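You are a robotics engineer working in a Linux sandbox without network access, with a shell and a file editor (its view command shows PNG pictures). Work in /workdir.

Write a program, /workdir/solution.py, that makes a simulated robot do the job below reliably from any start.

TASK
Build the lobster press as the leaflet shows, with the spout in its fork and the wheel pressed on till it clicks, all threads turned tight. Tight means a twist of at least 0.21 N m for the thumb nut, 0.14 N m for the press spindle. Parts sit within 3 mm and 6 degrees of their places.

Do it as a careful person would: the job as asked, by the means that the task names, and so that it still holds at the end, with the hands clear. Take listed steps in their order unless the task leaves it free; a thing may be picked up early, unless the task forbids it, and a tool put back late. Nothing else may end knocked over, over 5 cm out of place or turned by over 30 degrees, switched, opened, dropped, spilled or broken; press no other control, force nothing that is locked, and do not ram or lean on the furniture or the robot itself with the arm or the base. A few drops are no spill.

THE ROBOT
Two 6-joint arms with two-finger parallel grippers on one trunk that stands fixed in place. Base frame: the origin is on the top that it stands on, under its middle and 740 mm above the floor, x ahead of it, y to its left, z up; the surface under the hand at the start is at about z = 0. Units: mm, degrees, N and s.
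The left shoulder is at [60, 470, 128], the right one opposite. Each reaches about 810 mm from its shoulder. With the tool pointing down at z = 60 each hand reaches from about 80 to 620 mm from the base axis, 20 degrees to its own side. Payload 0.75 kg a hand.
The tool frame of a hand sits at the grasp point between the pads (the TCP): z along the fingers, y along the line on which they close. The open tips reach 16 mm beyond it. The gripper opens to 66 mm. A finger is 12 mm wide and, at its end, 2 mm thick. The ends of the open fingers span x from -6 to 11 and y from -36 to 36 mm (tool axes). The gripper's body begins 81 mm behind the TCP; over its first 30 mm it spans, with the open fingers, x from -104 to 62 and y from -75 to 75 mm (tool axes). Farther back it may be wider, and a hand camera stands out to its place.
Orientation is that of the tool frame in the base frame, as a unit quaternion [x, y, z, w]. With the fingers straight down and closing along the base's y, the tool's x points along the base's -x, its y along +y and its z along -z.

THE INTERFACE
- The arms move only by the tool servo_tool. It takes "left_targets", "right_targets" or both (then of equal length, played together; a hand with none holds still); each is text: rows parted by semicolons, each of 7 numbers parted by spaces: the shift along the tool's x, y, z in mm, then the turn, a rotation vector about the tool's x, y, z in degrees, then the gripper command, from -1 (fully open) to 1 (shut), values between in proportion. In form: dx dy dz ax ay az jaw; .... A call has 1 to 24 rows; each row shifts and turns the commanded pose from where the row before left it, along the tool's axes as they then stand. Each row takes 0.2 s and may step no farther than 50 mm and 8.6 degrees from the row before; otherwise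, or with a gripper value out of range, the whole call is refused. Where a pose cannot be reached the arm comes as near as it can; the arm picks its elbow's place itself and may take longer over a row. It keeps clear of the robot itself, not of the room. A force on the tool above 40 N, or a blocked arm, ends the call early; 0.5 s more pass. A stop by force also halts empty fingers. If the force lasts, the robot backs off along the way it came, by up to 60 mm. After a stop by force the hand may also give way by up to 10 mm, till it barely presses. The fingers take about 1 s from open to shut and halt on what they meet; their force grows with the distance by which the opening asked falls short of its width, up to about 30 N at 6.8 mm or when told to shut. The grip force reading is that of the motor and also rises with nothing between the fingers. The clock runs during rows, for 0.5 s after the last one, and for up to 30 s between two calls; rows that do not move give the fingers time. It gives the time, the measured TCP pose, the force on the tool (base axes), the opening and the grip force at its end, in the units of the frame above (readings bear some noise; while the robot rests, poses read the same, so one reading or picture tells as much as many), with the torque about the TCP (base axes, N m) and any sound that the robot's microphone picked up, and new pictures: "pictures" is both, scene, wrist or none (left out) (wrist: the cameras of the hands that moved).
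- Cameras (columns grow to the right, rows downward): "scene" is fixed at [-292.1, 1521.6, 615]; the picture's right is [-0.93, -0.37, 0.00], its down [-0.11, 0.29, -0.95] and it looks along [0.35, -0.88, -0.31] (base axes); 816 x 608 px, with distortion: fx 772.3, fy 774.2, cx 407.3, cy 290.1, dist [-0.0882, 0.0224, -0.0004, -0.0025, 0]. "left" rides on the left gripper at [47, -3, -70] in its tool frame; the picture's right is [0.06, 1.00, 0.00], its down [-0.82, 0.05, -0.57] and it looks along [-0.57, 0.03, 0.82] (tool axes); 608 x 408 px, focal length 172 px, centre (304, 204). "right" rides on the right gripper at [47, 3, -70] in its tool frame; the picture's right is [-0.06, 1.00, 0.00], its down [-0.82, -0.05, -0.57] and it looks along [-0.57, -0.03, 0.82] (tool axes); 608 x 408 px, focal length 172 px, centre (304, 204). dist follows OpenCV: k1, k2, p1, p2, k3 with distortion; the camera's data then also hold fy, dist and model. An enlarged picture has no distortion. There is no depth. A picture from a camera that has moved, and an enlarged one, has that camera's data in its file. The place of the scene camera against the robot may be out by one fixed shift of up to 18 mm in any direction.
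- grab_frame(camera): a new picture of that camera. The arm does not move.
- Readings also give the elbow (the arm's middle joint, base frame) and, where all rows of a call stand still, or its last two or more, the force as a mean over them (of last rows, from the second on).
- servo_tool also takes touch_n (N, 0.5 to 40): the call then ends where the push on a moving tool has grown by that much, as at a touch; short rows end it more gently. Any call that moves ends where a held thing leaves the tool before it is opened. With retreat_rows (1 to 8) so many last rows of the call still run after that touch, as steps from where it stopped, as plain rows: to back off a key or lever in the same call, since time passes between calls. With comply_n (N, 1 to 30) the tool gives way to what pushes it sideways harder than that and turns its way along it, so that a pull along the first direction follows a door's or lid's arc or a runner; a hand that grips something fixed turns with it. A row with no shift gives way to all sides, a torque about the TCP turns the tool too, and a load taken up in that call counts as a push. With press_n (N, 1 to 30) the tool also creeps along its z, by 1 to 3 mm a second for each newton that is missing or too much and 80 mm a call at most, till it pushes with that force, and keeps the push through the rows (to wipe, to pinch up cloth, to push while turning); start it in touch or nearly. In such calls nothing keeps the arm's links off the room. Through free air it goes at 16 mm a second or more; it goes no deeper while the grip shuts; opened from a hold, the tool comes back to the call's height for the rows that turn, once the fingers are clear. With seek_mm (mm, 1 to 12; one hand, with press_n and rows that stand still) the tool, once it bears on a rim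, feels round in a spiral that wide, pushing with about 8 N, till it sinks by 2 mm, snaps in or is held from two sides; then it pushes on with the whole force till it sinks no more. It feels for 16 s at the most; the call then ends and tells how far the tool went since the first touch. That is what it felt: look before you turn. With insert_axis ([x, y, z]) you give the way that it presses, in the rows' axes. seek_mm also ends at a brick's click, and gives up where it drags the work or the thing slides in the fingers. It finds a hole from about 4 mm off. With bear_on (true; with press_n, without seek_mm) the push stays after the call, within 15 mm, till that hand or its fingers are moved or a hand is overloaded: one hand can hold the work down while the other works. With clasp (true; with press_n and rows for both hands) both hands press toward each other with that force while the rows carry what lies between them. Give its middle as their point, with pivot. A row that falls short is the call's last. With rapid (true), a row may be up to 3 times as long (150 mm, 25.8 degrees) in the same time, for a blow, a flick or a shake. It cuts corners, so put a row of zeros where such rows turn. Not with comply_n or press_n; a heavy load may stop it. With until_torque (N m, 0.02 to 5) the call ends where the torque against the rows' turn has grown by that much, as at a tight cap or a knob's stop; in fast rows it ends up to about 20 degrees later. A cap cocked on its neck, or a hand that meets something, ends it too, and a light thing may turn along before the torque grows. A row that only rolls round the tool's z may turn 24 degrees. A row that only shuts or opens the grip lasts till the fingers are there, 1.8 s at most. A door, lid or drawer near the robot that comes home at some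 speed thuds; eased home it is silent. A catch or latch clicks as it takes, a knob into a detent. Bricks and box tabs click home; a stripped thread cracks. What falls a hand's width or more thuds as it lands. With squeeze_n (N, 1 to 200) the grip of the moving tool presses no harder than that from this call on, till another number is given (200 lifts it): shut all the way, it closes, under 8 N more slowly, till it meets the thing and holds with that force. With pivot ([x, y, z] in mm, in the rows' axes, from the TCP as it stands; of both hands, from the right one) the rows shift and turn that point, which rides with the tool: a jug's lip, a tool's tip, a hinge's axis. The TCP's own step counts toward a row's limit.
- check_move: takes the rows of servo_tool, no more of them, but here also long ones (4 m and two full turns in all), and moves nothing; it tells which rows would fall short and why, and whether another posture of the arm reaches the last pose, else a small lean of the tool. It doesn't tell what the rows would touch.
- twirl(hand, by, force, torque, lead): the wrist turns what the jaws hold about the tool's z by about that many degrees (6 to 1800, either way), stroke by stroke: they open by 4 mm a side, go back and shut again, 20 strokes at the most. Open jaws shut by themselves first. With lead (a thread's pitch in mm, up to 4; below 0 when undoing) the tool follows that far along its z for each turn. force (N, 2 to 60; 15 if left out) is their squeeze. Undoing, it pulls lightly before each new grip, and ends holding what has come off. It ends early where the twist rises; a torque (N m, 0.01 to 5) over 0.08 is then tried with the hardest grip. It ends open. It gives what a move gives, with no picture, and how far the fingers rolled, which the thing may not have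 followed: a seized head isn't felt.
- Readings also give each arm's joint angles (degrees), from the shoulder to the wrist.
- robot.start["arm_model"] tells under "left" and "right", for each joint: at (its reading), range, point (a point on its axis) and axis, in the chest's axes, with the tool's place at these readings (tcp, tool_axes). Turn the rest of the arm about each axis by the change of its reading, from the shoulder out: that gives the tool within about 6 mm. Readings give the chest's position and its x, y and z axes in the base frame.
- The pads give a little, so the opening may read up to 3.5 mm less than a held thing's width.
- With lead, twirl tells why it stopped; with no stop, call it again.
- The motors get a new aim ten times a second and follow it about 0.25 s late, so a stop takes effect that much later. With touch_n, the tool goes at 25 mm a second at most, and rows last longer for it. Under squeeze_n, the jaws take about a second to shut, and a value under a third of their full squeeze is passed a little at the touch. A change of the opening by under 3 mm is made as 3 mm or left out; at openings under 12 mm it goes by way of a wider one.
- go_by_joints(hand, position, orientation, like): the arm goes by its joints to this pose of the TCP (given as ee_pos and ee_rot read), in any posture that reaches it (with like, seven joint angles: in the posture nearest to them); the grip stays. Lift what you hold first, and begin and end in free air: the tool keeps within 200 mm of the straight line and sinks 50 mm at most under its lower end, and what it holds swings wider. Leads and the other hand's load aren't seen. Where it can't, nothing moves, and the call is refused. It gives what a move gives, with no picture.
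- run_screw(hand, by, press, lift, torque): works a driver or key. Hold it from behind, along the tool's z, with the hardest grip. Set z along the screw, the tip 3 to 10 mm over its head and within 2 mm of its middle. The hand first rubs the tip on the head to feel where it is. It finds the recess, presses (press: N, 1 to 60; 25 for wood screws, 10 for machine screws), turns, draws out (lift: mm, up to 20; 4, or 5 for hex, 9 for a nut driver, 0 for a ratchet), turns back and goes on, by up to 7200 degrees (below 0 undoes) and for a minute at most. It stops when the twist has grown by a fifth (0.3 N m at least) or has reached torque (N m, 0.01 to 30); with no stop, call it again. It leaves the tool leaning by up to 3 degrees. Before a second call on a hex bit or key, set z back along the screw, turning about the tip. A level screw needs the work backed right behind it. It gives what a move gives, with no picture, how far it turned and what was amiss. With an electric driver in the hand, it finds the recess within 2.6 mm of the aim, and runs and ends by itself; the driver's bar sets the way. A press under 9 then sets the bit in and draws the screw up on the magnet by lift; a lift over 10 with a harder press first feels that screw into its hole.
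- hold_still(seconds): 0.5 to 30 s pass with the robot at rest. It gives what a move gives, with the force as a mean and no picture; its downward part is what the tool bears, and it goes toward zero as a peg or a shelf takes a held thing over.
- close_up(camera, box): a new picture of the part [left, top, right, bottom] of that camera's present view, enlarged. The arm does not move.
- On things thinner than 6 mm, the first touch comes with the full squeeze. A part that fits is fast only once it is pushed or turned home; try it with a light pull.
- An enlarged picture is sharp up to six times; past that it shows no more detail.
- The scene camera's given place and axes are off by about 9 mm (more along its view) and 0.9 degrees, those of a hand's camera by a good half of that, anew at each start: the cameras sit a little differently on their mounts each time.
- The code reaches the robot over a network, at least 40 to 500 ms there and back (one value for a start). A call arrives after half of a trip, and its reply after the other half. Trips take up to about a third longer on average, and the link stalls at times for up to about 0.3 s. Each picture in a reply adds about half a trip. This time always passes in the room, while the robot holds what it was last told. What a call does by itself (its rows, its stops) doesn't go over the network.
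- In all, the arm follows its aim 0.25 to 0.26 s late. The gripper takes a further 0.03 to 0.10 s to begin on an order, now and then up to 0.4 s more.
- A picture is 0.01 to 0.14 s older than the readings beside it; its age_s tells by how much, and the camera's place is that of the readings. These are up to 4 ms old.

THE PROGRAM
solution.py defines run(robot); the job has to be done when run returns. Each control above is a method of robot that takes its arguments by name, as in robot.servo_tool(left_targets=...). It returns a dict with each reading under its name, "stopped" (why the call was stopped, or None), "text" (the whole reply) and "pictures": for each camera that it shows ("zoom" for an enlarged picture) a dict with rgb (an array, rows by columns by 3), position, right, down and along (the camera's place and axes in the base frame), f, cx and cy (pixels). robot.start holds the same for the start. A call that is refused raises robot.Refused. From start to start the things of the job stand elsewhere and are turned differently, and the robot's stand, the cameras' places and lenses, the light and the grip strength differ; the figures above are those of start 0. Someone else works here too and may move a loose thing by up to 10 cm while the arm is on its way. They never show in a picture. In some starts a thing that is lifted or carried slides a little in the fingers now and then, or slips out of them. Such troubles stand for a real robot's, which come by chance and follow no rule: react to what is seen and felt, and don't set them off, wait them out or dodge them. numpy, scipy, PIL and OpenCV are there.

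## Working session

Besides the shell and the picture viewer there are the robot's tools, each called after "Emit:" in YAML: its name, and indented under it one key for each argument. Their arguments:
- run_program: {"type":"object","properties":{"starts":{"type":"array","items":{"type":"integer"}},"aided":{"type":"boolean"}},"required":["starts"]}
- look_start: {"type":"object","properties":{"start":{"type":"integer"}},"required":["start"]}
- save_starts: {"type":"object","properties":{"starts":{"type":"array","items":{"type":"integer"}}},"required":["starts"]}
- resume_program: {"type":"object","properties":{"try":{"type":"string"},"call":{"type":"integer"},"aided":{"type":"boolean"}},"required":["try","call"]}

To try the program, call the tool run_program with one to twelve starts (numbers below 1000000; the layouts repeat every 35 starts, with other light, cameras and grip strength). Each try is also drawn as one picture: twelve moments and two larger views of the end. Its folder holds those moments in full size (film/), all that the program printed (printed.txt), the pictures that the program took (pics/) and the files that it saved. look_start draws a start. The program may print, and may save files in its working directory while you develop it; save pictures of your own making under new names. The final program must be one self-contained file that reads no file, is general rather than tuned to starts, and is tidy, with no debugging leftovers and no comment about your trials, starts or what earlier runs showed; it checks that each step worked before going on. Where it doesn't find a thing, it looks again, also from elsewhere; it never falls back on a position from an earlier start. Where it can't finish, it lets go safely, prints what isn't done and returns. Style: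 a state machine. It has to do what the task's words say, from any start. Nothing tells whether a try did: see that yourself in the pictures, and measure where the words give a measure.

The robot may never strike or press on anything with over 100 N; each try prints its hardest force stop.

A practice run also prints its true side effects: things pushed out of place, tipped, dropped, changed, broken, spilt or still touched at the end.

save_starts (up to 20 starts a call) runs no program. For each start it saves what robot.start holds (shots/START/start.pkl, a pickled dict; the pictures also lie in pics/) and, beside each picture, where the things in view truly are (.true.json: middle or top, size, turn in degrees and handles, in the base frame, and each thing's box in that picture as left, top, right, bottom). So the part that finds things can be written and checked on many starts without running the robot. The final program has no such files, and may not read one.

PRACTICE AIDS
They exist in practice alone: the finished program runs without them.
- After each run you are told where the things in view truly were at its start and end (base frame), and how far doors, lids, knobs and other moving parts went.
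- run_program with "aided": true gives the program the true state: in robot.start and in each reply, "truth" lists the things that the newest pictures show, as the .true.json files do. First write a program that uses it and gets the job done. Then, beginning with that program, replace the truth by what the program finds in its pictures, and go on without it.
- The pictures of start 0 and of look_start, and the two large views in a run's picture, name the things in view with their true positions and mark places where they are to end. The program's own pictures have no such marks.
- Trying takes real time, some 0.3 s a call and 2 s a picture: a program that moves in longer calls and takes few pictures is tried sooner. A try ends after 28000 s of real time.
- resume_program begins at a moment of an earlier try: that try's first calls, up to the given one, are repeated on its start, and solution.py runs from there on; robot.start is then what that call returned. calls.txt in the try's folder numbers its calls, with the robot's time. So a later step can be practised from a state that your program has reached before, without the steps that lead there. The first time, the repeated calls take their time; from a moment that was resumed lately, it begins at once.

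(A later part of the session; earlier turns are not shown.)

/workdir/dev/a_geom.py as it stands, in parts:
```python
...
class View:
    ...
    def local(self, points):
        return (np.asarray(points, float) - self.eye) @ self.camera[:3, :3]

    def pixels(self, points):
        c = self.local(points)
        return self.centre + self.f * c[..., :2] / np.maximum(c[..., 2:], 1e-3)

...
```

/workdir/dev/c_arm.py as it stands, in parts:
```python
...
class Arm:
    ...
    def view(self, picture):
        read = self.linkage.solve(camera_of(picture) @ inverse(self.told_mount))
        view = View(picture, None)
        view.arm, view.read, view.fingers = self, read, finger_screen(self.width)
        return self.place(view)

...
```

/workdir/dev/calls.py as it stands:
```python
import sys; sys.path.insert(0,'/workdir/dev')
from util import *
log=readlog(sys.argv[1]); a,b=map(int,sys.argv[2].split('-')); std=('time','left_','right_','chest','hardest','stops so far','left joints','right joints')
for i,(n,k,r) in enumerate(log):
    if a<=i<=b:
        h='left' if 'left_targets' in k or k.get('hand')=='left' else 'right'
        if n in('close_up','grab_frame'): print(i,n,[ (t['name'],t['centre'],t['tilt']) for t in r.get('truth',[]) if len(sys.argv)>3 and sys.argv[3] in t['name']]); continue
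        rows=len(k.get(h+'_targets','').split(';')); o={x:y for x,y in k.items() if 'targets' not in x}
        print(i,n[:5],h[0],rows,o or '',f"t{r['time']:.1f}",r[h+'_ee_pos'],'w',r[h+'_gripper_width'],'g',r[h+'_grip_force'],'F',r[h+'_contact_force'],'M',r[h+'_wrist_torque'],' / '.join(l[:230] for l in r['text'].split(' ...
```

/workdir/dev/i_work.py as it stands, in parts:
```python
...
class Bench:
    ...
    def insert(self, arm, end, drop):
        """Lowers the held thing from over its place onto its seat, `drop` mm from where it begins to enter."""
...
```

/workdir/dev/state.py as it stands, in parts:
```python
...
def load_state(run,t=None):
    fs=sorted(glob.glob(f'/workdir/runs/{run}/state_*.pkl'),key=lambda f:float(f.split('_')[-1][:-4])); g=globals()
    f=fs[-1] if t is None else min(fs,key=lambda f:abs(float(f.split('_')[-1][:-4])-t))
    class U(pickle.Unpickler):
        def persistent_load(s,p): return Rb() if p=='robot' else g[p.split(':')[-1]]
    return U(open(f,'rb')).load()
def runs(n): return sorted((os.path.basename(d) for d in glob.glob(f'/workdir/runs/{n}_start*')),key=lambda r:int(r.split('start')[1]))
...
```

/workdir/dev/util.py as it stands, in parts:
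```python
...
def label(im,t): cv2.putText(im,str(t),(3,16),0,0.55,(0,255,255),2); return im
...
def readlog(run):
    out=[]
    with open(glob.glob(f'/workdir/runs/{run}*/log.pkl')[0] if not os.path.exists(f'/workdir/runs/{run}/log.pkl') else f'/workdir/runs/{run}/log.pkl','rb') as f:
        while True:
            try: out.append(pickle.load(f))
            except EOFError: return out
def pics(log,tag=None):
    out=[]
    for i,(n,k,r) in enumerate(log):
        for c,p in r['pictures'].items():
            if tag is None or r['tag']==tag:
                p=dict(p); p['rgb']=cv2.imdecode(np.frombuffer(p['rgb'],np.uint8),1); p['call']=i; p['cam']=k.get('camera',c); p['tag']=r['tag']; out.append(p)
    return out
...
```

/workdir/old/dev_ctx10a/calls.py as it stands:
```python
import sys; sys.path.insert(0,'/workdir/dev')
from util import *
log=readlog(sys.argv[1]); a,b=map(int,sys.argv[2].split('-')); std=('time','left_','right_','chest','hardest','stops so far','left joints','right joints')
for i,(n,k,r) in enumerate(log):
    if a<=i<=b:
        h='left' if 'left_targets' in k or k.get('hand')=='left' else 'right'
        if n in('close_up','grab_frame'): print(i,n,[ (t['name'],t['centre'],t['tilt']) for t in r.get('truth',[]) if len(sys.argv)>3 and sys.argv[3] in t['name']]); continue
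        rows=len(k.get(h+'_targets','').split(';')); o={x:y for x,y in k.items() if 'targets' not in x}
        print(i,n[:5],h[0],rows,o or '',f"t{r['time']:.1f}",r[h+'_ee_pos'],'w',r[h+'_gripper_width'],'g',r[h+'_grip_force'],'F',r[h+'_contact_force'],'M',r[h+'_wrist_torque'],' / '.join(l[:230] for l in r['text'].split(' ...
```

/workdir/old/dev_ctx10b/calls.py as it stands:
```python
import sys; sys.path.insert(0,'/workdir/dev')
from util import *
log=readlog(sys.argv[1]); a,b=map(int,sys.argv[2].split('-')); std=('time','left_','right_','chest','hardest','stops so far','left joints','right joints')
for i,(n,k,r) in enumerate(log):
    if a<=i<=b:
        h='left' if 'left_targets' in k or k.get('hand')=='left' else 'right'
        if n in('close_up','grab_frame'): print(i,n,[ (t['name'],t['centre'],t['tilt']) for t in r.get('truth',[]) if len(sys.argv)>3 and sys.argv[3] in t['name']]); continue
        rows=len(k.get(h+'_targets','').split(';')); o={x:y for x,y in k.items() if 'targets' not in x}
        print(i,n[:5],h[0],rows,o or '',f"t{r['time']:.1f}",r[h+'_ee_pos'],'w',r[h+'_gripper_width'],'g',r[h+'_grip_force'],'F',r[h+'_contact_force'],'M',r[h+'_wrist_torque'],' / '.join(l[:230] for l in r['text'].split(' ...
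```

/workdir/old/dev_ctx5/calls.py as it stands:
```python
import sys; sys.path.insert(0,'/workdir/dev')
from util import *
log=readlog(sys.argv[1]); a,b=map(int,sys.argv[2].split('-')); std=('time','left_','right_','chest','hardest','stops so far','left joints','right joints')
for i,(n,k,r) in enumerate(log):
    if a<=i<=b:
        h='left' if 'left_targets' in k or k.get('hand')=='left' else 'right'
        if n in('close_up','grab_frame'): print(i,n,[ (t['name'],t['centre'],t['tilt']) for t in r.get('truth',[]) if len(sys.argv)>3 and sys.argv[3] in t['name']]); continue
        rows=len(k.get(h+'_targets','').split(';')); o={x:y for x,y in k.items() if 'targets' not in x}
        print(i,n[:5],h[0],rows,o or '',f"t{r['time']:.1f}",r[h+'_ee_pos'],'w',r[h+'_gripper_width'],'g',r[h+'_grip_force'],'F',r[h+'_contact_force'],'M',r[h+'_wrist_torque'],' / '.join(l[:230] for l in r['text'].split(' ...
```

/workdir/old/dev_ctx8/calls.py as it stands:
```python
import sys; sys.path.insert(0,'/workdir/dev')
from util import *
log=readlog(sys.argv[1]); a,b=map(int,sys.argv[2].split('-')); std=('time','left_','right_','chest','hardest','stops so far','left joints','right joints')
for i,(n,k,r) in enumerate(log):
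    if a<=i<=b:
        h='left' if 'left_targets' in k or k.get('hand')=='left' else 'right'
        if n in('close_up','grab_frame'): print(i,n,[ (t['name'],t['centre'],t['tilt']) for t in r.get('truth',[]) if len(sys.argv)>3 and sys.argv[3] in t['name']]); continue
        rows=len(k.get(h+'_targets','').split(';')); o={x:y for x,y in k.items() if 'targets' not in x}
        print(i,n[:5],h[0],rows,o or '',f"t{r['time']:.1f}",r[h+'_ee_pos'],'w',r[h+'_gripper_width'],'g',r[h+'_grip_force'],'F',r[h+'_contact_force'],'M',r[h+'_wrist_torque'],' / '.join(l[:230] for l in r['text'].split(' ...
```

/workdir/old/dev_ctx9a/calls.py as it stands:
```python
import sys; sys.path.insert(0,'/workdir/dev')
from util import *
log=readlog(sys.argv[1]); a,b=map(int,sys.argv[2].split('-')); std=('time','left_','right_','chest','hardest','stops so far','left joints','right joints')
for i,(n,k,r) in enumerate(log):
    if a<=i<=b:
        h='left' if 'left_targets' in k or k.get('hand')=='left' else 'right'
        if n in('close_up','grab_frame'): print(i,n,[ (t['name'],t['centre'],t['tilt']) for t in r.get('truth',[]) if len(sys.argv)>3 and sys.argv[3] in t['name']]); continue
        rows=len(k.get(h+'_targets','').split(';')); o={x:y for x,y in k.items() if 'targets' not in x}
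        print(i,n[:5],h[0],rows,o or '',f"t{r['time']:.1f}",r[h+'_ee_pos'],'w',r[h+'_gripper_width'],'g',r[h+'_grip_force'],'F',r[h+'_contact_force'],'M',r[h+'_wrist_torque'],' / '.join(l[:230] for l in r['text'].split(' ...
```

```bash
cd /workdir; cat > /tmp/pz.py <<'E'
import sys,glob; sys.path.insert(0,'/workdir/dev')
from util import *
from state import runs
for run in runs('040'):
    log=readlog(run)
    for i,(n,k,r) in enumerate(log):
        if k.get('press_n')==3:
            h='left' if 'left_targets' in k else 'right'
            rows=len(k[h+'_targets'].split(';'))
            if rows<3: continue
            sh=np.array([60,470]) if h=='left' else np.array([60,-470])
            p=np.array(r[h+'_ee_pos']); z0=log[i-1][2].get(h+'_ee_pos',[0,0,0])[2]
            from scipy.spatial.transform import Rotation as Ro
            lean=np.degrees(np.arccos(-Ro.from_quat(r[h+'_ee_rot']).as_matrix()[2,2]))
            print(run[4:],i,h[0],rows,f'reach {np.linalg.norm(p[:2]-sh):.0f} lean {lean:.0f} z0 {z0}',p[2],'F',r[h+'_contact_force'],'STOP' if r['stopped'] else '', [ (len(log[j][1].get(h+'_targets','').split(';')),round(log[j][2][h+'_ee_pos'][2]-z0,1)) for j in range(i+1,i+4) if h+'_ee_pos' in log[j][2]])
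E
python3 /tmp/pz.py | cut -c1-170
```

```text
start19 331 l 4 reach 434 lean 1 z0 194.9 194.4 F [-0.4, -0.5, 1.1]  [(1, -0.6), (4, 0.0), (4, 43.7)]
start19 341 l 24 reach 433 lean 2 z0 200.8 200.0 F [2.9, -3.3, 2.7]  [(19, -1.5), (1, -2.8), (24, -1.7)]
start19 342 l 19 reach 433 lean 1 z0 200.0 199.3 F [3.0, -5.3, 4.5]  [(1, -2.0), (24, -0.9), (19, -2.5)]
start19 451 l 7 reach 561 lean 21 z0 192.2 194.3 F [-11.0, 10.1, 2.9]  [(1, 1.0), (6, -10.0), (4, 31.2)]
start19 465 l 17 reach 560 lean 22 z0 195.1 196.4 F [-8.3, 7.7, 3.4]  [(1, -2.4), (18, -5.3), (1, -1.2)]
start19 500 l 18 reach 561 lean 22 z0 195.9 197.4 F [-9.7, 9.1, 5.0]  [(1, -4.1), (18, -7.0), (1, -3.9)]
start19 645 l 24 reach 495 lean 8 z0 214.3 211.1 F [-4.1, 4.1, 6.0]  [(12, -2.8), (1, -8.3), (24, -12.6)]
start19 646 l 12 reach 496 lean 10 z0 211.1 211.5 F [-6.7, 6.1, 6.7]  [(1, -5.1), (24, -9.4), (12, -8.1)]
start36 303 l 17 reach 368 lean 11 z0 196.0 194.5 F [-0.7, -2.2, 2.8]  [(1, -1.5), (17, -0.1), (4, 41.3)]
start36 314 l 24 reach 367 lean 3 z0 201.3 200.4 F [1.7, -1.5, -0.8]  [(18, -1.7), (1, -1.8), (24, -3.3)]
start36 315 l 18 reach 367 lean 2 z0 200.4 199.6 F [0.9, -4.0, 4.0]  [(1, -0.9), (24, -2.4), (17, -2.1)]
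start36 411 l 14 reach 504 lean 13 z0 194.8 196.5 F [-6.6, 11.0, 5.4]  [(1, -4.5), (14, -7.9), (4, 29.4)]
start36 423 l 24 reach 500 lean 9 z0 205.2 203.7 F [-4.7, 7.7, 5.9]  [(10, -0.6), (1, -6.6), (24, -14.0)]
start36 424 l 10 reach 504 lean 10 z0 203.7 204.6 F [-3.7, 6.0, 4.7]  [(1, -5.1), (24, -12.5), (10, -10.3)]
start36 527 l 24 reach 430 lean 3 z0 214.1 212.0 F [0.7, -0.4, 4.9]  [(19, -4.4), (1, -4.3), (24, -5.6)]
start36 528 l 19 reach 432 lean 2 z0 212.0 209.7 F [1.5, -2.4, -1.3]  [(1, -2.2), (24, -3.5), (19, -4.1)]
start38 280 r 10 reach 538 lean 9 z0 198.6 196.9 F [-5.9, -12.5, 4.2]  [(1, -8.4), (10, -10.3), (4, 31.1)]
start38 297 r 21 reach 538 lean 7 z0 207.2 203.6 F [-5.5, -8.9, 7.1]  [(1, -11.7), (21, -10.0), (1, -11.2)]
start38 425 l 5 reach 427 lean 1 z0 196.6 196.5 F [-3.8, 3.9, -1.7]  [(1, -0.1), (4, 2.5), (4, 46.3)]
start38 435 l 24 reach 428 lean 1 z0 202.6 201.5 F [6.0, -6.2, 3.9]  [(19, -2.0), (1, -1.9), (24, -3.1)]
start38 436 l 19 reach 426 lean 1 z0 201.5 200.6 F [3.4, -4.7, 6.8]  [(1, -0.8), (24, -2.0), (19, -2.9)]
start38 535 l 24 reach 481 lean 1 z0 217.3 215.0 F [-1.2, 1.5, 0.0]  [(19, -4.1), (1, -4.0), (24, -8.2)]
start38 536 l 19 reach 482 lean 1 z0 215.0 213.2 F [3.4, -5.9, 5.2]  [(1, -1.7), (24, -5.9), (19, -7.9)]
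start41 291 r 5 reach 506 lean 11 z0 204.0 198.4 F [2.4, 5.4, 4.1]  [(1, -5.7), (5, 4.3), (4, 49.2)]
start41 306 r 24 reach 507 lean 6 z0 204.3 200.1 F [-4.4, -6.4, 6.4]  [(9, -3.7), (1, -11.1), (24, -9.0)]
start41 307 r 9 reach 508 lean 6 z0 200.1 200.6 F [-3.0, -6.3, 4.7]  [(1, -6.9), (24, -4.8), (9, -3.3)]
start41 423 l 24 reach 382 lean 11 z0 193.5 193.0 F [2.9, -3.5, 4.2]  [(12, -2.4), (1, -2.4), (24, 1.2)]
start41 424 l 12 reach 379 lean 9 z0 193.0 191.1 F [3.7, -4.6, 2.8]  [(1, -1.9), (24, 1.7), (12, 1.5)]
start41 522 l 24 reach 449 lean 1 z0 213.7 211.6 F [0.9, -2.1, 5.4]  [(19, -4.2), (1, -4.2), (24, -5.0)]
start41 523 l 19 reach 450 lean 1 z0 211.6 209.5 F [1.9, -5.2, 1.9]  [(1, -2.1), (24, -2.9), (19, -4.9)]
start43 283 r 3 reach 488 lean 3 z0 193.5 193.4 F [1.4, 1.7, 6.7]  [(1, -1.5), (3, 4.5), (4, 48.2)]
start43 295 r 24 reach 489 lean 2 z0 200.5 200.0 F [1.9, 5.3, 1.9]  [(19, -1.3), (1, -1.3), (24, -4.5)]
start43 296 r 19 reach 488 lean 3 z0 200.0 199.2 F [0.2, 1.4, 3.7]  [(1, -0.8), (24, -4.0), (19, -3.3)]
start46 318 r 5 reach 523 lean 13 z0 193.4 193.5 F [2.9, 6.9, 1.8]  [(1, -0.1), (5, 6.2), (4, 43.4)]
start46 334 l 24 reach 505 lean 10 z0 203.8 202.9 F [-1.9, 3.1, 7.2]  [(10, -0.7), (1, -7.0), (24, -10.6)]
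start46 335 l 10 reach 505 lean 9 z0 202.9 203.1 F [-3.1, 5.8, 4.2]  [(1, -6.1), (24, -9.7), (10, -8.2)]
start46 460 l 24 reach 481 lean 13 z0 196.2 198.0 F [-10.2, 9.6, 9.6]  [(3, 1.7), (1, 1.8), (24, -6.3)]
start46 461 l 3 reach 481 lean 13 z0 198.0 197.9 F [-12.6, 12.4, 6.5]  [(1, 0.0), (24, -8.1), (3, -10.2)]
start46 581 l 24 reach 486 lean 2 z0 215.8 212.7 F [-0.5, -0.5, 0.3]  [(19, -5.1), (1, -5.1), (24, -9.1)]
start46 582 l 19 reach 484 lean 2 z0 212.7 210.7 F [1.2, -3.3, 3.3]  [(1, -2.0), (24, -6.0), (19, -5.0)]
start50 294 l 15 reach 481 lean 10 z0 196.6 195.3 F [-6.6, 7.8, 5.7]  [(1, -8.4), (15, -8.8), (4, 31.6)]
start50 304 l 24 reach 481 lean 2 z0 203.4 202.0 F [6.8, -5.6, 7.5]  [(19, -2.2), (1, -2.1), (24, -2.4)]
start50 305 l 19 reach 479 lean 2 z0 202.0 201.2 F [5.6, -6.3, 7.2]  [(1, -0.7), (24, -1.0), (19, -2.2)]
start50 417 l 24 reach 442 lean 1 z0 195.2 194.0 F [1.1, -3.2, 5.9]  [(7, -1.4), (1, -1.7), (24, -2.0)]
start50 418 l 7 reach 441 lean 2 z0 194.0 193.8 F [1.5, -4.5, 2.6]  [(1, -0.5), (24, -0.8), (7, -0.8)]
start50 524 l 24 reach 455 lean 2 z0 215.8 213.2 F [4.5, -8.0, 5.8]  [(19, -4.5), (1, -4.7), (24, -7.2)]
start50 525 l 19 reach 452 lean 2 z0 213.2 211.3 F [1.5, -3.3, 3.3]  [(1, -2.1), (24, -4.6), (19, -4.8)]
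start51 338 r 11 reach 549 lean 10 z0 197.6 194.7 F [-6.3, -15.2, 3.6]  [(1, -8.4), (11, -10.7), (4, 32.2)]
start51 351 l 24 reach 495 lean 0 z0 203.0 202.0 F [1.2, -0.4, 5.6]  [(19, -1.6), (1, -1.6), (24, -9.1)]
start51 352 l 19 reach 495 lean 1 z0 202.0 201.4 F [2.3, -5.0, 8.9]  [(1, -0.6), (24, -8.1), (19, -6.3)]
start51 457 l 9 reach 547 lean 20 z0 193.7 193.9 F [-10.6, 11.0, 2.7]  [(1, 0.3), (8, -7.5), (4, 29.6)]
start51 467 l 20 reach 547 lean 15 z0 202.0 200.8 F [-7.5, 5.2, 6.2]  [(1, -1.2), (20, -10.6), (1, -12.2)]
start51 612 l 24 reach 515 lean 8 z0 213.5 210.6 F [-6.2, 6.8, 4.6]  [(4, -3.3), (1, -3.4), (24, -9.6)]
start51 613 l 4 reach 515 lean 8 z0 210.6 210.2 F [-5.2, 7.3, 7.9]  [(1, -0.5), (24, -6.7), (4, -6.7)]
start53 316 l 24 reach 419 lean 11 z0 195.3 195.3 F [1.6, -4.6, 3.5]  [(12, 0.2), (1, -1.7), (24, -2.4)]
start53 317 l 12 reach 417 lean 12 z0 195.3 195.5 F [1.9, -3.9, 4.6]  [(1, -1.7), (24, -2.4), (11, -0.7)]
start53 431 l 11 reach 551 lean 11 z0 197.6 196.2 F [-11.4, 10.9, 3.3]  [(1, -8.4), (11, -8.6), (4, 29.8)]
start53 442 l 20 reach 550 lean 15 z0 204.6 202.3 F [-5.5, 8.0, 3.5]  [(1, -2.3), (19, -11.1), (1, -9.8)]
start53 580 l 24 reach 483 lean 2 z0 213.8 211.4 F [4.9, -5.7, 6.9]  [(19, -4.0), (1, -4.3), (24, -5.3)]
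start53 581 l 19 reach 481 lean 2 z0 211.4 209.8 F [1.8, -1.2, 1.8]  [(1, -1.9), (24, -2.9), (19, -3.5)]
start56 279 r 12 reach 537 lean 12 z0 195.8 197.8 F [-4.3, -13.5, 4.6]  [(1, -4.9), (12, -12.5), (4, 29.8)]
start56 291 l 24 reach 500 lean 1 z0 203.4 202.6 F [2.7, -5.1, 1.1]  [(19, -1.7), (1, -1.7), (24, -2.9)]
start56 292 l 19 reach 497 lean 1 z0 202.6 201.7 F [-0.9, 1.8, -0.4]  [(1, -0.9), (24, -2.1), (19, -4.2)]
start56 429 l 7 reach 570 lean 22 z0 191.8 193.2 F [-10.2, 10.6, 3.7]  [(1, 0.1), (7, -6.8), (4, 27.5)]
start56 443 l 16 reach 570 lean 22 z0 198.2 199.1 F [-10.1, 7.1, 0.6]  [(1, 0.9), (16, -3.9), (1, -3.6)]
start56 466 l 16 reach 570 lean 22 z0 194.4 195.0 F [-9.9, 7.5, 5.2]  [(1, 0.6), (16, -5.3), (1, -8.1)]
start56 627 l 21 reach 528 lean 16 z0 208.4 207.3 F [-6.0, 6.6, 4.2]  [(1, 0.9), (21, -5.7), (1, -3.7)]
start60 353 l 24 reach 455 lean 3 z0 201.3 199.5 F [0.9, -2.2, 4.2]  [(3, -1.8), (1, -1.5), (24, 0.1)]
start60 354 l 3 reach 455 lean 3 z0 199.5 199.5 F [-0.3, -1.0, 4.3]  [(1, 0.3), (24, 1.9), (3, 2.6)]
start60 463 l 10 reach 544 lean 14 z0 197.5 197.2 F [-2.1, 3.2, -2.4] STOP [(1, -0.2), (1, -0.8), (4, 42.2)]
start60 476 l 21 reach 547 lean 8 z0 205.7 202.5 F [-3.6, 3.2, 9.5]  [(1, -13.1), (21, -12.8), (1, -13.2)]
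start60 483 l 21 reach 547 lean 8 z0 207.3 204.3 F [-3.2, 4.2, 10.9]  [(1, -12.6), (21, -14.7), (1, -10.6)]
start60 617 l 24 reach 496 lean 4 z0 214.9 212.7 F [1.4, -1.9, 0.5]  [(19, -3.9), (1, -4.0), (24, -6.0)]
start60 618 l 19 reach 496 lean 4 z0 212.7 211.0 F [1.1, -2.5, 0.5]  [(1, -1.8), (24, -3.8), (19, -2.7)]
```

```bash
cd /workdir; grep -n -B12 -m1 "TROUBLE.*tighten\|TROUBLE.*fasten" runs/039_start19/dev.txt | cut -c1-170; grep -n "FASTEN nut\|TIGHTEN nut" runs/039_start19/dev.txt
```

```text
172-  route 5.6 left open 40.0 direct lean 20->20
173-TAKE nut #427 t 719 cpu 72
174-  #430 recheck share 0.85/97 grade 0.90 TRUE-est [-4.4  0.9  2.9] tilt 0/0
175-  #438 in hand w 26.0 share 0.86/90 moved [-0.9 -0.2 -1.0 -0.0 0.1 -0.0] TRUE-est [-4.5  0.7  2. ] tilt 1/1
176-CARRY nut #438 t 736 cpu 73
177-  #440 in hand w 26.0 share 0.86/90 moved [-0.0 -0.0 0.1 0.1 0.2 0.0] TRUE-est [-4.5  2.8  1.1] tilt 1/1
178-  #442 register share 0.94/127 [ 0.1 -1.2 -0.1]
179-  #448 lower left -2.1 [0.9 1.3 -2.1 -0.7 -0.4 0.1] F [ 0.5 -0.7 -9. ] w 26.0
180-FASTEN nut #448 t 748 cpu 73
181-TIGHTEN nut #453 t 756 cpu 73
182-  #453 strokes left lean 22 span 128.0 turned 40
183-   # 462 heard: thud
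184:!! TROUBLE #464 tighten: the fingers missed the nut
154:FASTEN nut #337 t 495 cpu 65
155:TIGHTEN nut #342 t 501 cpu 65
180:FASTEN nut #448 t 748 cpu 73
181:TIGHTEN nut #453 t 756 cpu 73
```

```bash
cd /workdir; python3 dev/calls.py 039_start19 443-464 nut | cut -c1-210
```

```text
443 servo l 2  t743.4 [455.0, 73.2, 204.9] w 26.0 g 33.0 F [5.8, -5.6, 0.9] M [0.02, 0.02, 0.02] 
444 servo l 1  t744.2 [455.0, 72.8, 205.1] w 26.0 g 33.0 F [0.1, 0.5, -1.3] M [0.06, -0.03, 0.01] 
445 servo l 2 {'touch_n': 9.0} t745.3 [456.0, 73.3, 192.7] w 26.0 g 32.8 F [5.7, -4.2, 1.7] M [0.09, 0.07, -0.03] 
446 servo l 1 {'touch_n': 9.0} t746.6 [455.9, 73.8, 192.1] w 26.0 g 32.8 F [-0.6, 2.6, 6.8] M [0.13, 0.26, -0.09] 
447 servo l 1 {'touch_n': 11.700000000000001} t747.4 [455.9, 73.8, 192.0] w 26.0 g 32.8 F [-1.7, 3.4, 11.2] M [0.11, 0.18, -0.01] 
448 servo l 1  t748.2 [455.9, 73.6, 192.1] w 26.0 g 33.2 F [0.5, -0.7, -9.0] M [-0.14, -0.18, 0.0] 
449 servo l 7 {'until_torque': 0.13} t750.3 [459.1, 72.3, 201.1] w 26.0 g 33.0 F [-5.0, 3.3, -2.4] M [-0.02, -0.08, 0.03] 
450 servo l 1  t751.3 [459.0, 72.7, 200.9] w 40.0 g 0.3 F [-0.4, 0.9, 0.4] M [-0.01, 0.01, 0.03] 
451 servo l 7 {'until_torque': 0.2} t753.3 [457.8, 72.5, 193.9] w 40.0 g 0.0 F [6.1, -5.0, 1.7] M [0.08, 0.08, -0.02] 
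452 servo l 4  t754.7 [451.4, 87.2, 238.1] w 40.0 g 0.1 F [0.5, -1.1, -1.0] M [-0.04, -0.12, 0.02] 
453 servo l 1  t755.9 [450.9, 87.7, 244.4] w 66.0 g 0.1 F [-1.1, 1.8, -2.1] M [-0.09, -0.09, 0.01] 
454 servo l 21  t761.2 [443.8, 85.9, 238.7] w 66.0 g 0.0 F [5.5, -4.6, 3.0] M [0.07, 0.1, 0.01] 
455 servo l 1  t762.4 [443.8, 85.7, 239.4] w 40.0 g 0.0 F [1.8, -1.9, 0.6] M [-0.07, -0.04, -0.01] 
456 servo l 4 {'touch_n': 10.0} t765.3 [453.5, 73.3, 201.7] w 40.1 g 0.6 F [0.1, -1.2, 1.1] M [0.07, 0.08, -0.01] 
457 servo l 1 {'touch_n': 10.0} t766.1 [454.4, 73.1, 197.8] w 40.0 g 0.0 F [0.1, 0.9, 1.7] M [0.06, 0.05, 0.02] 
458 servo l 9 {'until_torque': 0.2} t768.5 [453.7, 70.0, 200.8] w 40.0 g 0.1 F [-3.9, 6.3, -2.8] M [-0.06, 0.0, -0.06] 
459 servo l 1  t769.3 [453.6, 70.4, 200.0] w 40.0 g 0.1 F [2.1, -1.0, 1.0] M [0.01, 0.05, -0.03] 
460 servo l 1  t770.5 [453.7, 70.2, 200.1] w 26.4 g 32.7 F [-0.8, 0.4, 1.9] M [-0.03, -0.02, -0.02] 
461 servo l 18 {'until_torque': 0.13} t775.7 [457.9, 72.1, 203.0] w 26.0 g 32.5 F [-1.8, -1.1, 2.2] M [-0.03, -0.08, 0.05] 
462 servo l 1  t776.8 [458.3, 73.5, 201.1] w 40.1 g 0.0 F [1.4, -0.6, 1.6] M [0.03, 0.08, -0.02] heard: thud
463 servo l 18 {'until_torque': 0.2} t781.0 [454.1, 70.2, 198.9] w 40.1 g 0.1 F [-4.5, 5.8, -2.2] M [-0.06, -0.01, -0.04] 
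464 servo l 1  t782.2 [454.1, 70.3, 199.0] w 0.0 g 25.1 F [-3.9, 6.3, -2.2] M [-0.09, -0.05, -0.02] 
```

```bash
cd /workdir; grep -B9 -A22 "TROUBLE #409" runs/040_start56/dev.txt | cut -c1-170; python3 dev/calls.py 040_start56 402-414 nut | cut -c1-230
```

```text
  #395 in hand w 26.4 share 0.78/91 moved [0.1 -0.0 -0.1 -0.0 0.1 -0.0] TRUE-est [-5.9 -2.3  1.4] tilt 1/0
  #396 register share 0.88/147 [ 0.   0.1 -0.5]
   # 404 STOP stopped in row 2 (left hand): the force on the tool changed by as much as was asked; the commanded pose now li
   # 405 STOP stopped in row 1 (left hand): the force on the tool changed by as much as was asked; the commanded pose now li
   # 406 STOP stopped in row 1 (left hand): the force on the tool changed by as much as was asked; the commanded pose now li
  #406 lower left 3.2 [-0.2 2.4 3.2 -0.6 -1.0 0.2] F [-1.9  3.  -0.7] w 26.1
   # 408 STOP stopped in row 1 (left hand): the force on the tool changed by as much as was asked; the commanded pose now li
   # 409 STOP stopped in row 1 (left hand): the force on the tool changed by as much as was asked; the commanded pose now li
  #409 lower left 2.2 [0.5 -0.1 2.2 0.1 -0.1 -0.3] F [ 2.4 -4.1  5.2] w 26.1
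!! TROUBLE #409 carry: the nut does not come to rest on its seat
RECOVER nut #409 t 769 cpu 65
  ! follow_press the left arm did not get through: left hand out of reach, approached as far as the arm can: row 1 (row 1: the arm is stretched; short by 7.0 mm and 2.0 d
!! TROUBLE #411 recover: the left arm did not get through: left hand out of reach, approached as far as the arm can: row 1 (row 1: the arm is stretched; short by 7.0 mm a
RECOVER nut #411 t 772 cpu 65
  #415 follow_press share 0.88/682 TRUE-est [-6.4 -1.6  0. ] tilt 0/0
CARRY nut #415 t 781 cpu 66
  #418 in hand w 26.1 share 0.72/92 moved [0.4 -0.2 0.1 0.1 -0.1 0.0] TRUE-est [-6.8 -2.7  2.4] tilt 7/1
  #420 register share 0.90/194 [-0.1  0.   0. ]
   # 424 STOP stopped in row 2 (left hand): the force on the tool changed by as much as was asked; the commanded pose now li
   # 425 STOP stopped in row 1 (left hand): the force on the tool changed by as much as was asked; the commanded pose now li
   # 426 STOP stopped in row 1 (left hand): the force on the tool changed by as much as was asked; the commanded pose now li
  #426 lower left 2.6 [1.0 -0.8 2.6 -1.2 -1.2 0.0] F [-2.   1.8 -0.3] w 26.1
   # 427 STOP stopped in row 3 (left hand): it sank and bears again, or is held from two sides; the commanded pose is now th
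   # 428 STOP stopped in row 1 (left hand): the force on the tool changed by as much as was asked; the commanded pose now li
  #428 lower left -3.4 [-0.2 0.6 -3.4 -1.2 -0.9 0.2] F [1.6 0.3 6.7] w 26.1
FASTEN nut #428 t 802 cpu 66
TIGHTEN nut #433 t 811 cpu 67
  #433 strokes left lean 22 span 116.0 turned 44
  #443 nip 0.00 turned 160 left 8.3
  #459 nip 0.06 turned 190 left 8.2
   # 559 STOP stopped in row 9 (left hand): the torque grew by the amount asked; the commanded pose is now the measured one
  #569 nip 0.35 turned 2254 left 0.0
402 servo l 1  t742.2 [447.9, 58.4, 207.0] w 26.4 g 29.8 F [-4.7, 5.9, -3.6] M [-0.06, -0.08, -0.01] 
403 servo l 1  t743.2 [451.1, 57.7, 205.7] w 26.4 g 29.6 F [1.5, -2.2, 0.5] M [0.04, 0.08, 0.0] 
404 servo l 2 {'touch_n': 8.0} t744.9 [450.6, 59.0, 197.6] w 26.4 g 29.7 F [0.6, -0.5, 1.3] M [-0.06, -0.07, 0.0] stopped in row 2 (left hand): the force on the tool changed by as much as was asked; the commanded pose now lies on 
405 servo l 1 {'touch_n': 8.0} t746.4 [449.3, 60.8, 197.8] w 26.4 g 29.9 F [-2.7, 3.1, -1.8] M [-0.04, -0.07, -0.02] stopped in row 1 (left hand): the force on the tool changed by as much as was asked; the commanded pose now lies 
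406 servo l 1 {'touch_n': 10.4} t748.1 [449.4, 60.6, 197.6] w 26.1 g 30.0 F [-1.9, 3.0, -0.7] M [-0.06, -0.09, -0.05] stopped in row 1 (left hand): the force on the tool changed by as much as was asked; the commanded pose now lies
407 servo l 3 {'press_n': 8, 'seek_mm': 6, 'insert_axis': [-0.36256892510476507, -0.008373483980952546, 0.931919341635528]} t765.6 [456.7, 58.4, 196.8] w 26.1 g 29.9 F [1.6, -0.2, 12.3] M [0.08, 0.13, -0.03] the left tool went sin
408 servo l 1 {'touch_n': 8.0} t767.2 [457.7, 57.3, 196.3] w 26.1 g 30.0 F [2.7, -3.6, 1.9] M [0.01, 0.08, -0.04] stopped in row 1 (left hand): the force on the tool changed by as much as was asked; the commanded pose now lies on 
409 servo l 1 {'touch_n': 10.4} t769.0 [457.4, 57.6, 196.5] w 26.1 g 29.7 F [2.4, -4.1, 5.2] M [0.03, 0.13, 0.0] stopped in row 1 (left hand): the force on the tool changed by as much as was asked; the commanded pose now lies on t
410 servo l 3 {'touch_n': 16.0} t770.7 [456.5, 57.3, 223.1] w 26.1 g 30.2 F [-4.6, 5.5, -3.1] M [-0.01, -0.03, 0.01] 
411 servo l 24  t771.6 [458.8, 64.3, 233.3] w 26.1 g 30.3 F [-0.1, -0.7, 0.6] M [-0.06, -0.09, 0.0] left hand out of reach, approached as far as the arm can: row 1 (row 1: the arm is stretched; short by 7.0 mm and 2.0 degrees)
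412 servo l 24  t777.2 [360.7, 430.0, 280.7] w 26.1 g 30.6 F [3.7, -0.3, 1.3] M [0.05, 0.07, -0.03] 
413 servo l 2  t778.3 [340.5, 443.8, 276.1] w 26.1 g 30.6 F [3.2, -0.4, 0.8] M [0.04, 0.05, 0.02] 
414 servo r 11  t781.1 [326.6, -44.9, 354.3] w 65.8 g 0.1 F [-3.4, -4.7, -4.6] M [0.03, 0.0, 0.01] 
```

```bash
cd /workdir; grep -B12 -A12 "TROUBLE #152" runs/040_start51/dev.txt | cut -c1-170; grep -B12 -A12 "TROUBLE #163" runs/040_start60/dev.txt | cut -c1-170; grep -n "STOP.*force on\|40 N" runs/040_start60/dev.txt | grep -v "as was asked" | cut -c1-200
```

```text
  #132 register share 0.84/263 [ 0.1 -0.6  0. ]
   # 138 STOP stopped in row 1 (left hand): the force on the tool changed by as much as was asked; the commanded pose now li
   # 139 STOP stopped in row 1 (left hand): the force on the tool changed by as much as was asked; the commanded pose now li
  #141 lower left 1.3 [-0.2 -0.1 1.3 -0.4 -0.5 -0.1] F [ 3.3 -3.6  1.6] w 21.1
  #142 in hand w 21.1 share 0.85/55 moved [-0.6 0.1 -0.0 -0.2 -1.3 -0.1] TRUE-est [ 2.9  4.7 -1.2] tilt 0/1
  #146 centred [ 0.3 -0.4  2.9]
FASTEN plunger #146 t 262 cpu 46
CHECK plunger #149 t 267 cpu 46
  #150 register share 0.94/139 [-0.1 -0.4  0.1]
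  #150 seated False share 0.93/67 grade 0.66 [1.1 -2.1 1.4 0.5 -0.7 0.0] TRUE-est [3.8 2.7 0. ] tilt 0/0
  #152 register share 0.92/291 [-0.3  0.3 -0.2]
  #152 seated False share 0.80/66 grade 0.66 [1.8 -1.3 -0.1 -0.1 -0.2 -0.1] TRUE-est [3.8 2.7 0. ] tilt 0/0
!! TROUBLE #152 check: the plunger does not show on its seat
RECOVER plunger #152 t 272 cpu 47
  #154 follow_press share 0.82/382 TRUE-est [2.8 3.7 0. ] tilt 0/0
CHOOSE plunger #154 t 275 cpu 47
FIND plunger #154 t 275 cpu 47
  #158 hunt plunger 0.69 [366.  50. 112.] t0 | 0.14 [346.  69. 113.] t2 TRUE-est [ 2.2  3.5 -1. ] tilt 0/0
  #158 hunt plunger 0.69 [366.  51. 112.] t1 | 0.44 [366.  54. 121.] t11 TRUE-est [ 2.3  3.4 -1.1] tilt 0/1
  #158 hunt plunger 0.38 [362.  47. 105.] t137 | 0.38 [370.  53. 108.] t134 TRUE-est [5.8 7.1 6.4] tilt 0/137
CHOOSE plunger #158 t 281 cpu 51
  route 0.0 left open 39 direct lean 0->0
TAKE plunger #158 t 281 cpu 51
  #160 recheck share 0.99/70 grade 0.82 TRUE-est [ 2.7  4.6 -1.4] tilt 0/0
  #170 in hand w 21.1 share 0.89/79 moved [-1.2 -0.1 -1.1 -0.2 -0.9 0.0] TRUE-est [ 3.3  5.3 -1.5] tilt 0/1
   # 147 STOP stopped in row 1 (left hand): the force on the tool changed by as much as was asked; the commanded pose now li
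   # 148 STOP stopped in row 1 (left hand): the force on the tool changed by as much as was asked; the commanded pose now li
   # 149 STOP stopped in row 1 (left hand): the force on the tool changed by as much as was asked; the commanded pose now li
  #149 lower left 1.0 [0.3 -1.4 1.0 -0.5 -0.3 0.0] F [-1.8  1.9 -1.5] w 21.0
  #150 in hand w 21.0 share 0.92/60 moved [-0.5 -0.5 0.4 1.3 -1.1 -0.2] TRUE-est [ 5.8  3.1 -1. ] tilt 0/1
  #157 centred [0.4 0.6 2.7]
FASTEN plunger #157 t 295 cpu 46
CHECK plunger #160 t 300 cpu 46
  #161 register share 0.92/106 [-0.  -0.2  0. ]
  #161 seated False share 0.95/76 grade 0.74 [0.8 -2.7 1.3 0.1 0.0 0.0] TRUE-est [7.6 0.4 0. ] tilt 0/0
  #163 register share 0.88/286 [-0.1 -0.3  0.2]
  #163 seated False share 0.83/63 grade 0.74 [0.8 -2.5 0.3 -0.3 -0.6 0.1] TRUE-est [7.6 0.4 0. ] tilt 0/0
!! TROUBLE #163 check: the plunger does not show on its seat
RECOVER plunger #163 t 306 cpu 47
  #165 follow_press share 0.87/365 TRUE-est [6.6 2.4 0. ] tilt 0/0
CHOOSE plunger #165 t 308 cpu 47
FIND plunger #165 t 308 cpu 47
  #169 hunt plunger 0.74 [334.  64. 112.] t1 | 0.17 [338.  81. 109.] t9 TRUE-est [ 7.2  2.7 -1. ] tilt 0/1
  #169 hunt plunger 0.73 [334.  64. 112.] t1 | 0.73 [334.  64. 112.] t1 TRUE-est [ 7.3  2.8 -1.1] tilt 0/1
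  #169 hunt plunger 0.46 [339.  63. 101.] t140 | 0.38 [330.  61. 108.] t133 TRUE-est [ 2.   4.5 10.4] tilt 0/140
CHOOSE plunger #169 t 315 cpu 50
  route 0.0 left open 39 direct lean 1->0
TAKE plunger #169 t 315 cpu 50
  #171 recheck share 0.95/88 grade 0.75 TRUE-est [ 7.8  2.2 -1.1] tilt 0/1
  #178 in hand w 21.0 share 0.92/78 moved [-0.6 -0.3 -0.9 0.1 0.1 -0.0] TRUE-est [ 7.   1.7 -1.4] tilt 1/1
227:   # 603 STOP stopped in row 1 (right hand): the force on the tool passed its limit at 40 N (the readings are from after the
```

```bash
cd /workdir; sed -n 218,236p runs/040_start60/dev.txt | cut -c1-200; python3 dev/calls.py 040_start60 597-609 spindle | cut -c1-300; python3 dev/calls.py 040_start56 407-407 | cut -c200-700
```

```text
CHECK nut #578 t 1151 cpu 79
CHOOSE spindle #578 t 1151 cpu 79
  route 0.9 right open 46.5 direct lean 22->70
TAKE spindle #578 t 1151 cpu 79
  #581 recheck share 0.81/170 grade 0.59 TRUE-est [ 7.8  2.5 -0.1] tilt 95/96
  #591 in hand w 28.8 share 0.86/137 moved [0.2 0.4 -1.0 -0.0 -0.6 -0.0] TRUE-est [ 7.4  2.6 -0.1] tilt 96/96
CARRY spindle #591 t 1173 cpu 80
  #594 in hand w 28.8 share 0.90/134 moved [0.2 0.1 0.5 -0.0 0.6 -0.1] TRUE-est [ 5.7  1.6 -1.4] tilt 2/1
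  #596 register share 0.65/209 [-0.1  1.4  0.4]
   # 603 STOP stopped in row 1 (right hand): the force on the tool passed its limit at 40 N (the readings are from after the
   # 604 STOP stopped in row 1 (right hand): the force on the tool changed by as much as was asked; the commanded pose now l
   # 605 STOP stopped in row 1 (right hand): the force on the tool changed by as much as was asked; the commanded pose now l
  #605 lower left 1.1 [-0.5 -0.4 1.1 0.5 0.1 0.2] F [-3.  -1.3 -0.7] w 28.8
FASTEN spindle #605 t 1196 cpu 80
TIGHTEN spindle #608 t 1200 cpu 80
  #608 strokes left lean 0 span 332.0 turned 0
   # 637 STOP stopped in row 10 (left hand): the torque grew by the amount asked; the commanded pose is now the measured one
  #641 nip 0.26 turned 1077 left 0.0
  #647 nip 0.30 turned 1083 left 0.0
597 servo r 2  t1184.9 [345.8, 64.3, 252.0] w 28.8 g 33.6 F [1.6, 0.2, 0.0] M [-0.08, 0.0, 0.14] 
598 servo r 1  t1185.9 [345.8, 64.7, 247.2] w 28.8 g 32.4 F [1.6, 0.9, 0.1] M [-0.08, 0.01, 0.11] 
599 servo r 1  t1186.9 [345.6, 66.0, 248.0] w 28.8 g 33.2 F [-5.3, -4.4, -3.5] M [0.07, 0.02, -0.14] 
600 servo r 1  t1187.9 [345.3, 65.5, 246.8] w 28.8 g 32.7 F [3.3, 4.6, -1.5] M [-0.06, -0.09, -0.05] 
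601 servo r 2 {'touch_n': 9.0} t1189.8 [345.7, 65.7, 230.9] w 28.8 g 33.1 F [1.2, 0.1, 0.6] M [-0.07, -0.01, 0.15] 
602 servo r 2 {'touch_n': 12.0} t1191.5 [345.9, 66.1, 209.0] w 28.8 g 33.4 F [1.1, 0.6, 0.2] M [-0.08, -0.02, 0.14] 
603 servo r 1 {'touch_n': 7.0} t1192.7 [345.2, 65.3, 205.8] w 28.8 g 33.1 F [-2.9, -4.4, -1.7] M [0.13, -0.02, -0.03] stopped in row 1 (right hand): the force on the tool passed its limit at 40 N (the readings are from after the stop); the commanded pose is now the measured one
604 servo r 1 {'touch_n': 7.0} t1194.2 [345.2, 65.1, 205.7] w 28.8 g 32.8 F [-3.5, -3.1, -3.3] M [0.2, 0.05, -0.15] stopped in row 1 (right hand): the force on the tool changed by as much as was asked; the commanded pose now lies on the row's line, as far along as the tool got
605 servo r 1 {'touch_n': 9.1} t1195.9 [345.3, 65.1, 205.7] w 28.8 g 33.0 F [-3.0, -1.3, -0.7] M [0.06, -0.07, -0.12] stopped in row 1 (right hand): the force on the tool changed by as much as was asked; the commanded pose now lies on the row's line, as far along as the tool got
606 servo r 1  t1197.1 [345.3, 65.2, 205.8] w 46.8 g 0.1 F [-3.3, -3.3, -0.6] M [0.0, -0.01, 0.0] 
607 servo r 4  t1198.7 [368.6, 29.1, 213.7] w 46.8 g 0.0 F [3.1, 3.2, -1.1] M [0.08, -0.04, -0.1] 
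608 servo r 1  t1199.9 [368.5, 28.7, 214.5] w 65.8 g 0.0 F [4.2, 4.3, -0.2] M [0.06, -0.02, -0.08] 
609 servo r 14  t1204.2 [353.5, -443.5, 282.2] w 65.8 g 0.1 F [3.2, 0.3, 1.0] M [0.04, -0.12, 0.0] 
, -0.03] the left tool went since the first touch: [6.7, -1.9, -0.4]
```

```bash
cd /workdir; for f in runs/03[6-9]_start*/dev.txt runs/040_start*/dev.txt; do awk -v f=$(dirname $f | cut -c6-) '/^(TAKE|CARRY|SET_DOWN)/{k=$2} /TROUBLE.*slipped/{s=1; printf "%s %s %s: ", f, k, $4} s&&/hunt/{i=index($0,"TRUE"); print substr($0,i,60); s=0}' $f; done; python3 dev/final.py 039 | grep start19
```

```text
036_start0 basket take:: TRUE-est [0.6 2.2 2.1] tilt 0/2
036_start0 plunger carry:: TRUE-est [-5.2  4.  -0.6] tilt 0/1
036_start13 plunger carry:: TRUE-est [-1.5 -1.3 -1.7] tilt 0/1
036_start13 plunger carry:: TRUE-est [-1.4 -1.9 -1.7] tilt 0/1
036_start13 nut take:: TRUE-est [-2.2 -1.5  5.1] tilt 0/0
036_start13 nut set_down:: TRUE-est [-151.  -195.2   -3. ] tilt 0/3
037_start26 plunger carry:: TRUE-est [ 1.3 -1.4 -1.4] tilt 0/1
037_start7 pot take:: TRUE-est [-3.7 -0.4  4.4] tilt 0/4
037_start7 basket carry:: TRUE-est [-7.4  4.2 13.6] tilt 12/6
037_start7 yoke set_down:: TRUE-est [-0.6  0.8 -0. ] tilt 0/5
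037_start9 spindle take:: TRUE-est [ 10.2  -1.5 -25.5] tilt 90/5
039_start32 nut set_down:: TRUE-est [-4.3  0.6 -0.5] tilt 0/4
039_start34 spindle take:: TRUE-est [ -2.2  17.5 -25.6] tilt 95/5
039_start7 yoke take:: TRUE-est [-2.7  0.8 -0.4] tilt 8/7
040_start36 wheel carry:: TRUE-est [-7.8  2.7  3.3] tilt 0/1
040_start43 nut carry:: TRUE-est [ 2.4  0.  -5.8] tilt 124/7
039_start19 pot 0.9/53/y1.0 bas 1.0/68 plu 1.4/111 col 1.3/90 col 1.3/90 yok 0.0/168 nut 0.5/185 nut 24.3/36/t168 spi 149.3/17/t95 whe 198.4/19
```

```bash
cd /workdir; cat dev/t_grade.py; sed -n 1,81p dev/util.py | grep -n "def " ; ls runs/040_start43/pics | sed -n 60,75p
```

```text
"""collects per-point evidence of true and false hypotheses -> /tmp/gr_RUN.pkl"""
import sys,time; sys.path.insert(0,'/workdir/dev')
from t_find import *
import g_find
def evidence(views,kind,T,others):
    out=[]
    for view in views:
        idx,world,pixels,normals=view.outline(kind.model,T,screens(others))
        own=~view.explained[pixels[:,1].astype(int),pixels[:,0].astype(int)]; pixels,normals,world=pixels[own],normals[own],world[own]
        if len(pixels)>3:
            s=view.contrast(pixels,normals,7); edge,beside=s[:,6:9].max(1),s[:,[0,1,2,3,4,10,11,12,13,14]].mean(1)
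            inside=view.sample(view.tone,(pixels-2.5*normals)[None])[0]
            W=view.outline(kind.model,T,whole=True)
            out.append(dict(clear=np.maximum(edge-0.8*beside-0.01,0)/(edge+0.03),colour=inside[:,0]-inside[:,2],local=apply(inverse(T),world),normals=normals,whole=apply(inverse(T),W[1]),wn=W[3],px=view.f/view.local(T[:3,3])[2]))
    return out
def collect(r):
    D=[]; ctx={}; g0=g_find.grade; log=readlog(r); s=int(r.split('start')[1])
    def grade(views,kind,T,others):
        g=g0(views,kind,T,others)
        if kind in GRIPS:
            m=apply(T,kind.middle); C=[t for t in ctx['truth'] if NAME.get(t['name']) is kind]
            t=min(C,key=lambda t:np.linalg.norm(m-t['centre']),default=None)
            D.append(dict(run=r,ctx=ctx['name'],kind=kind.name,g=g,T=T,err=np.linalg.norm(m-t['centre']) if t else 999,tilt=(angle(T[:3,2],UP),t['tilt'] if t else 0),ev=evidence(views,kind,T,others)))
        return g
    g_find.grade=grade
    ctx.update(truth=truth(s),name='survey'); redo(r)
    ST=sorted(float(x.split('_')[-1][:-4]) for x in glob.glob(f'/workdir/runs/{r}/state_*.pkl')); cnt=0
    for p in pics(log,'find'):
        n=p['call']; rep=log[n][2]
        if 'truth' not in rep or cnt>45: continue
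        t0=max(l[2].get('time',0) for l in log[:n]); j=load_state(r,max(t for t in ST if t<=t0+0.6)); kind=j.steps[0].kind; cnt+=1
        v={a.name:a for a in j.room.arms}[p['cam']].view(p); d=v.camera[:3,2]; spot=v.eye-d*v.eye[2]/d[2]
        if np.linalg.norm(spot-v.eye)>600: continue
        explain([v],j.room.things); ctx.update(truth=rep['truth'],name=f'find{n}')
        j.lookout.hunt_near([v],kind,spot,130,[TRAY_FLOOR,PLATE_TOP] if j.bench.base.distance(spot)<120 else [TRAY_FLOOR])
    pickle.dump(D,open(f'/tmp/gr_{r}.pkl','wb'))
if __name__=='__main__': collect(sys.argv[2])
5:def load(run,n,kind='*'):
9:def draw(v,items,sc=1.0,img=None,col=(0,255,0),r=0.8):
17:def grid(ims,cols,out):
22:def label(im,t): cv2.putText(im,str(t),(3,16),0,0.55,(0,255,255),2); return im
23:def truth(start): return json.load(open(f'/workdir/shots/{start%35}/pics/000_scene.true.json'))['things']
26:def mount(v,h,w=66.):
31:def runviews(run):
44:def locate(v,m,T,reach=40,prior=None,others=()):
51:def readlog(run):
57:def pics(log,tag=None):
64:def survey_views(run,tags=('survey','side','leaflet')):
74:def ortho(v,T,z,xr,yr,s=2):
80:def tpose(t):
091_zoom.png
1002_zoom.json
1002_zoom.png
1005_zoom.json
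1005_zoom.png
1008_zoom.json
1008_zoom.png
1010_zoom.json
1010_zoom.png
1013_zoom.json
1013_zoom.png
1016_zoom.json
1016_zoom.png
1019_zoom.json
1019_zoom.png
101_zoom.json
```

```bash
cd /workdir; cat > /tmp/cr.py <<'E'
import sys; sys.path.insert(0,'/workdir/dev')
from state import *
log=readlog('040_start43'); j=load_state('040_start43',830); ims=[]
for p in pics(log):
    if p['call'] in (397,400,402,405,408):
        v={a.name:a for a in j.room.arms}[p['cam']].view(p)
        c=v.pixels(np.array([[346.,-16,12]]))[0].astype(int); r=int(30*v.f/v.local(np.array([346.,-16,12]))[2])
        im=np.ascontiguousarray(p['rgb'][max(c[1]-r,0):c[1]+r,max(c[0]-r,0):c[0]+r,::-1]); ims.append(label(cv2.resize(im,(300,300),interpolation=cv2.INTER_CUBIC),p['call']))
cv2.imwrite('v/a.png',np.hstack(ims))
E
python3 /tmp/cr.py
```

```text
(no output)
```

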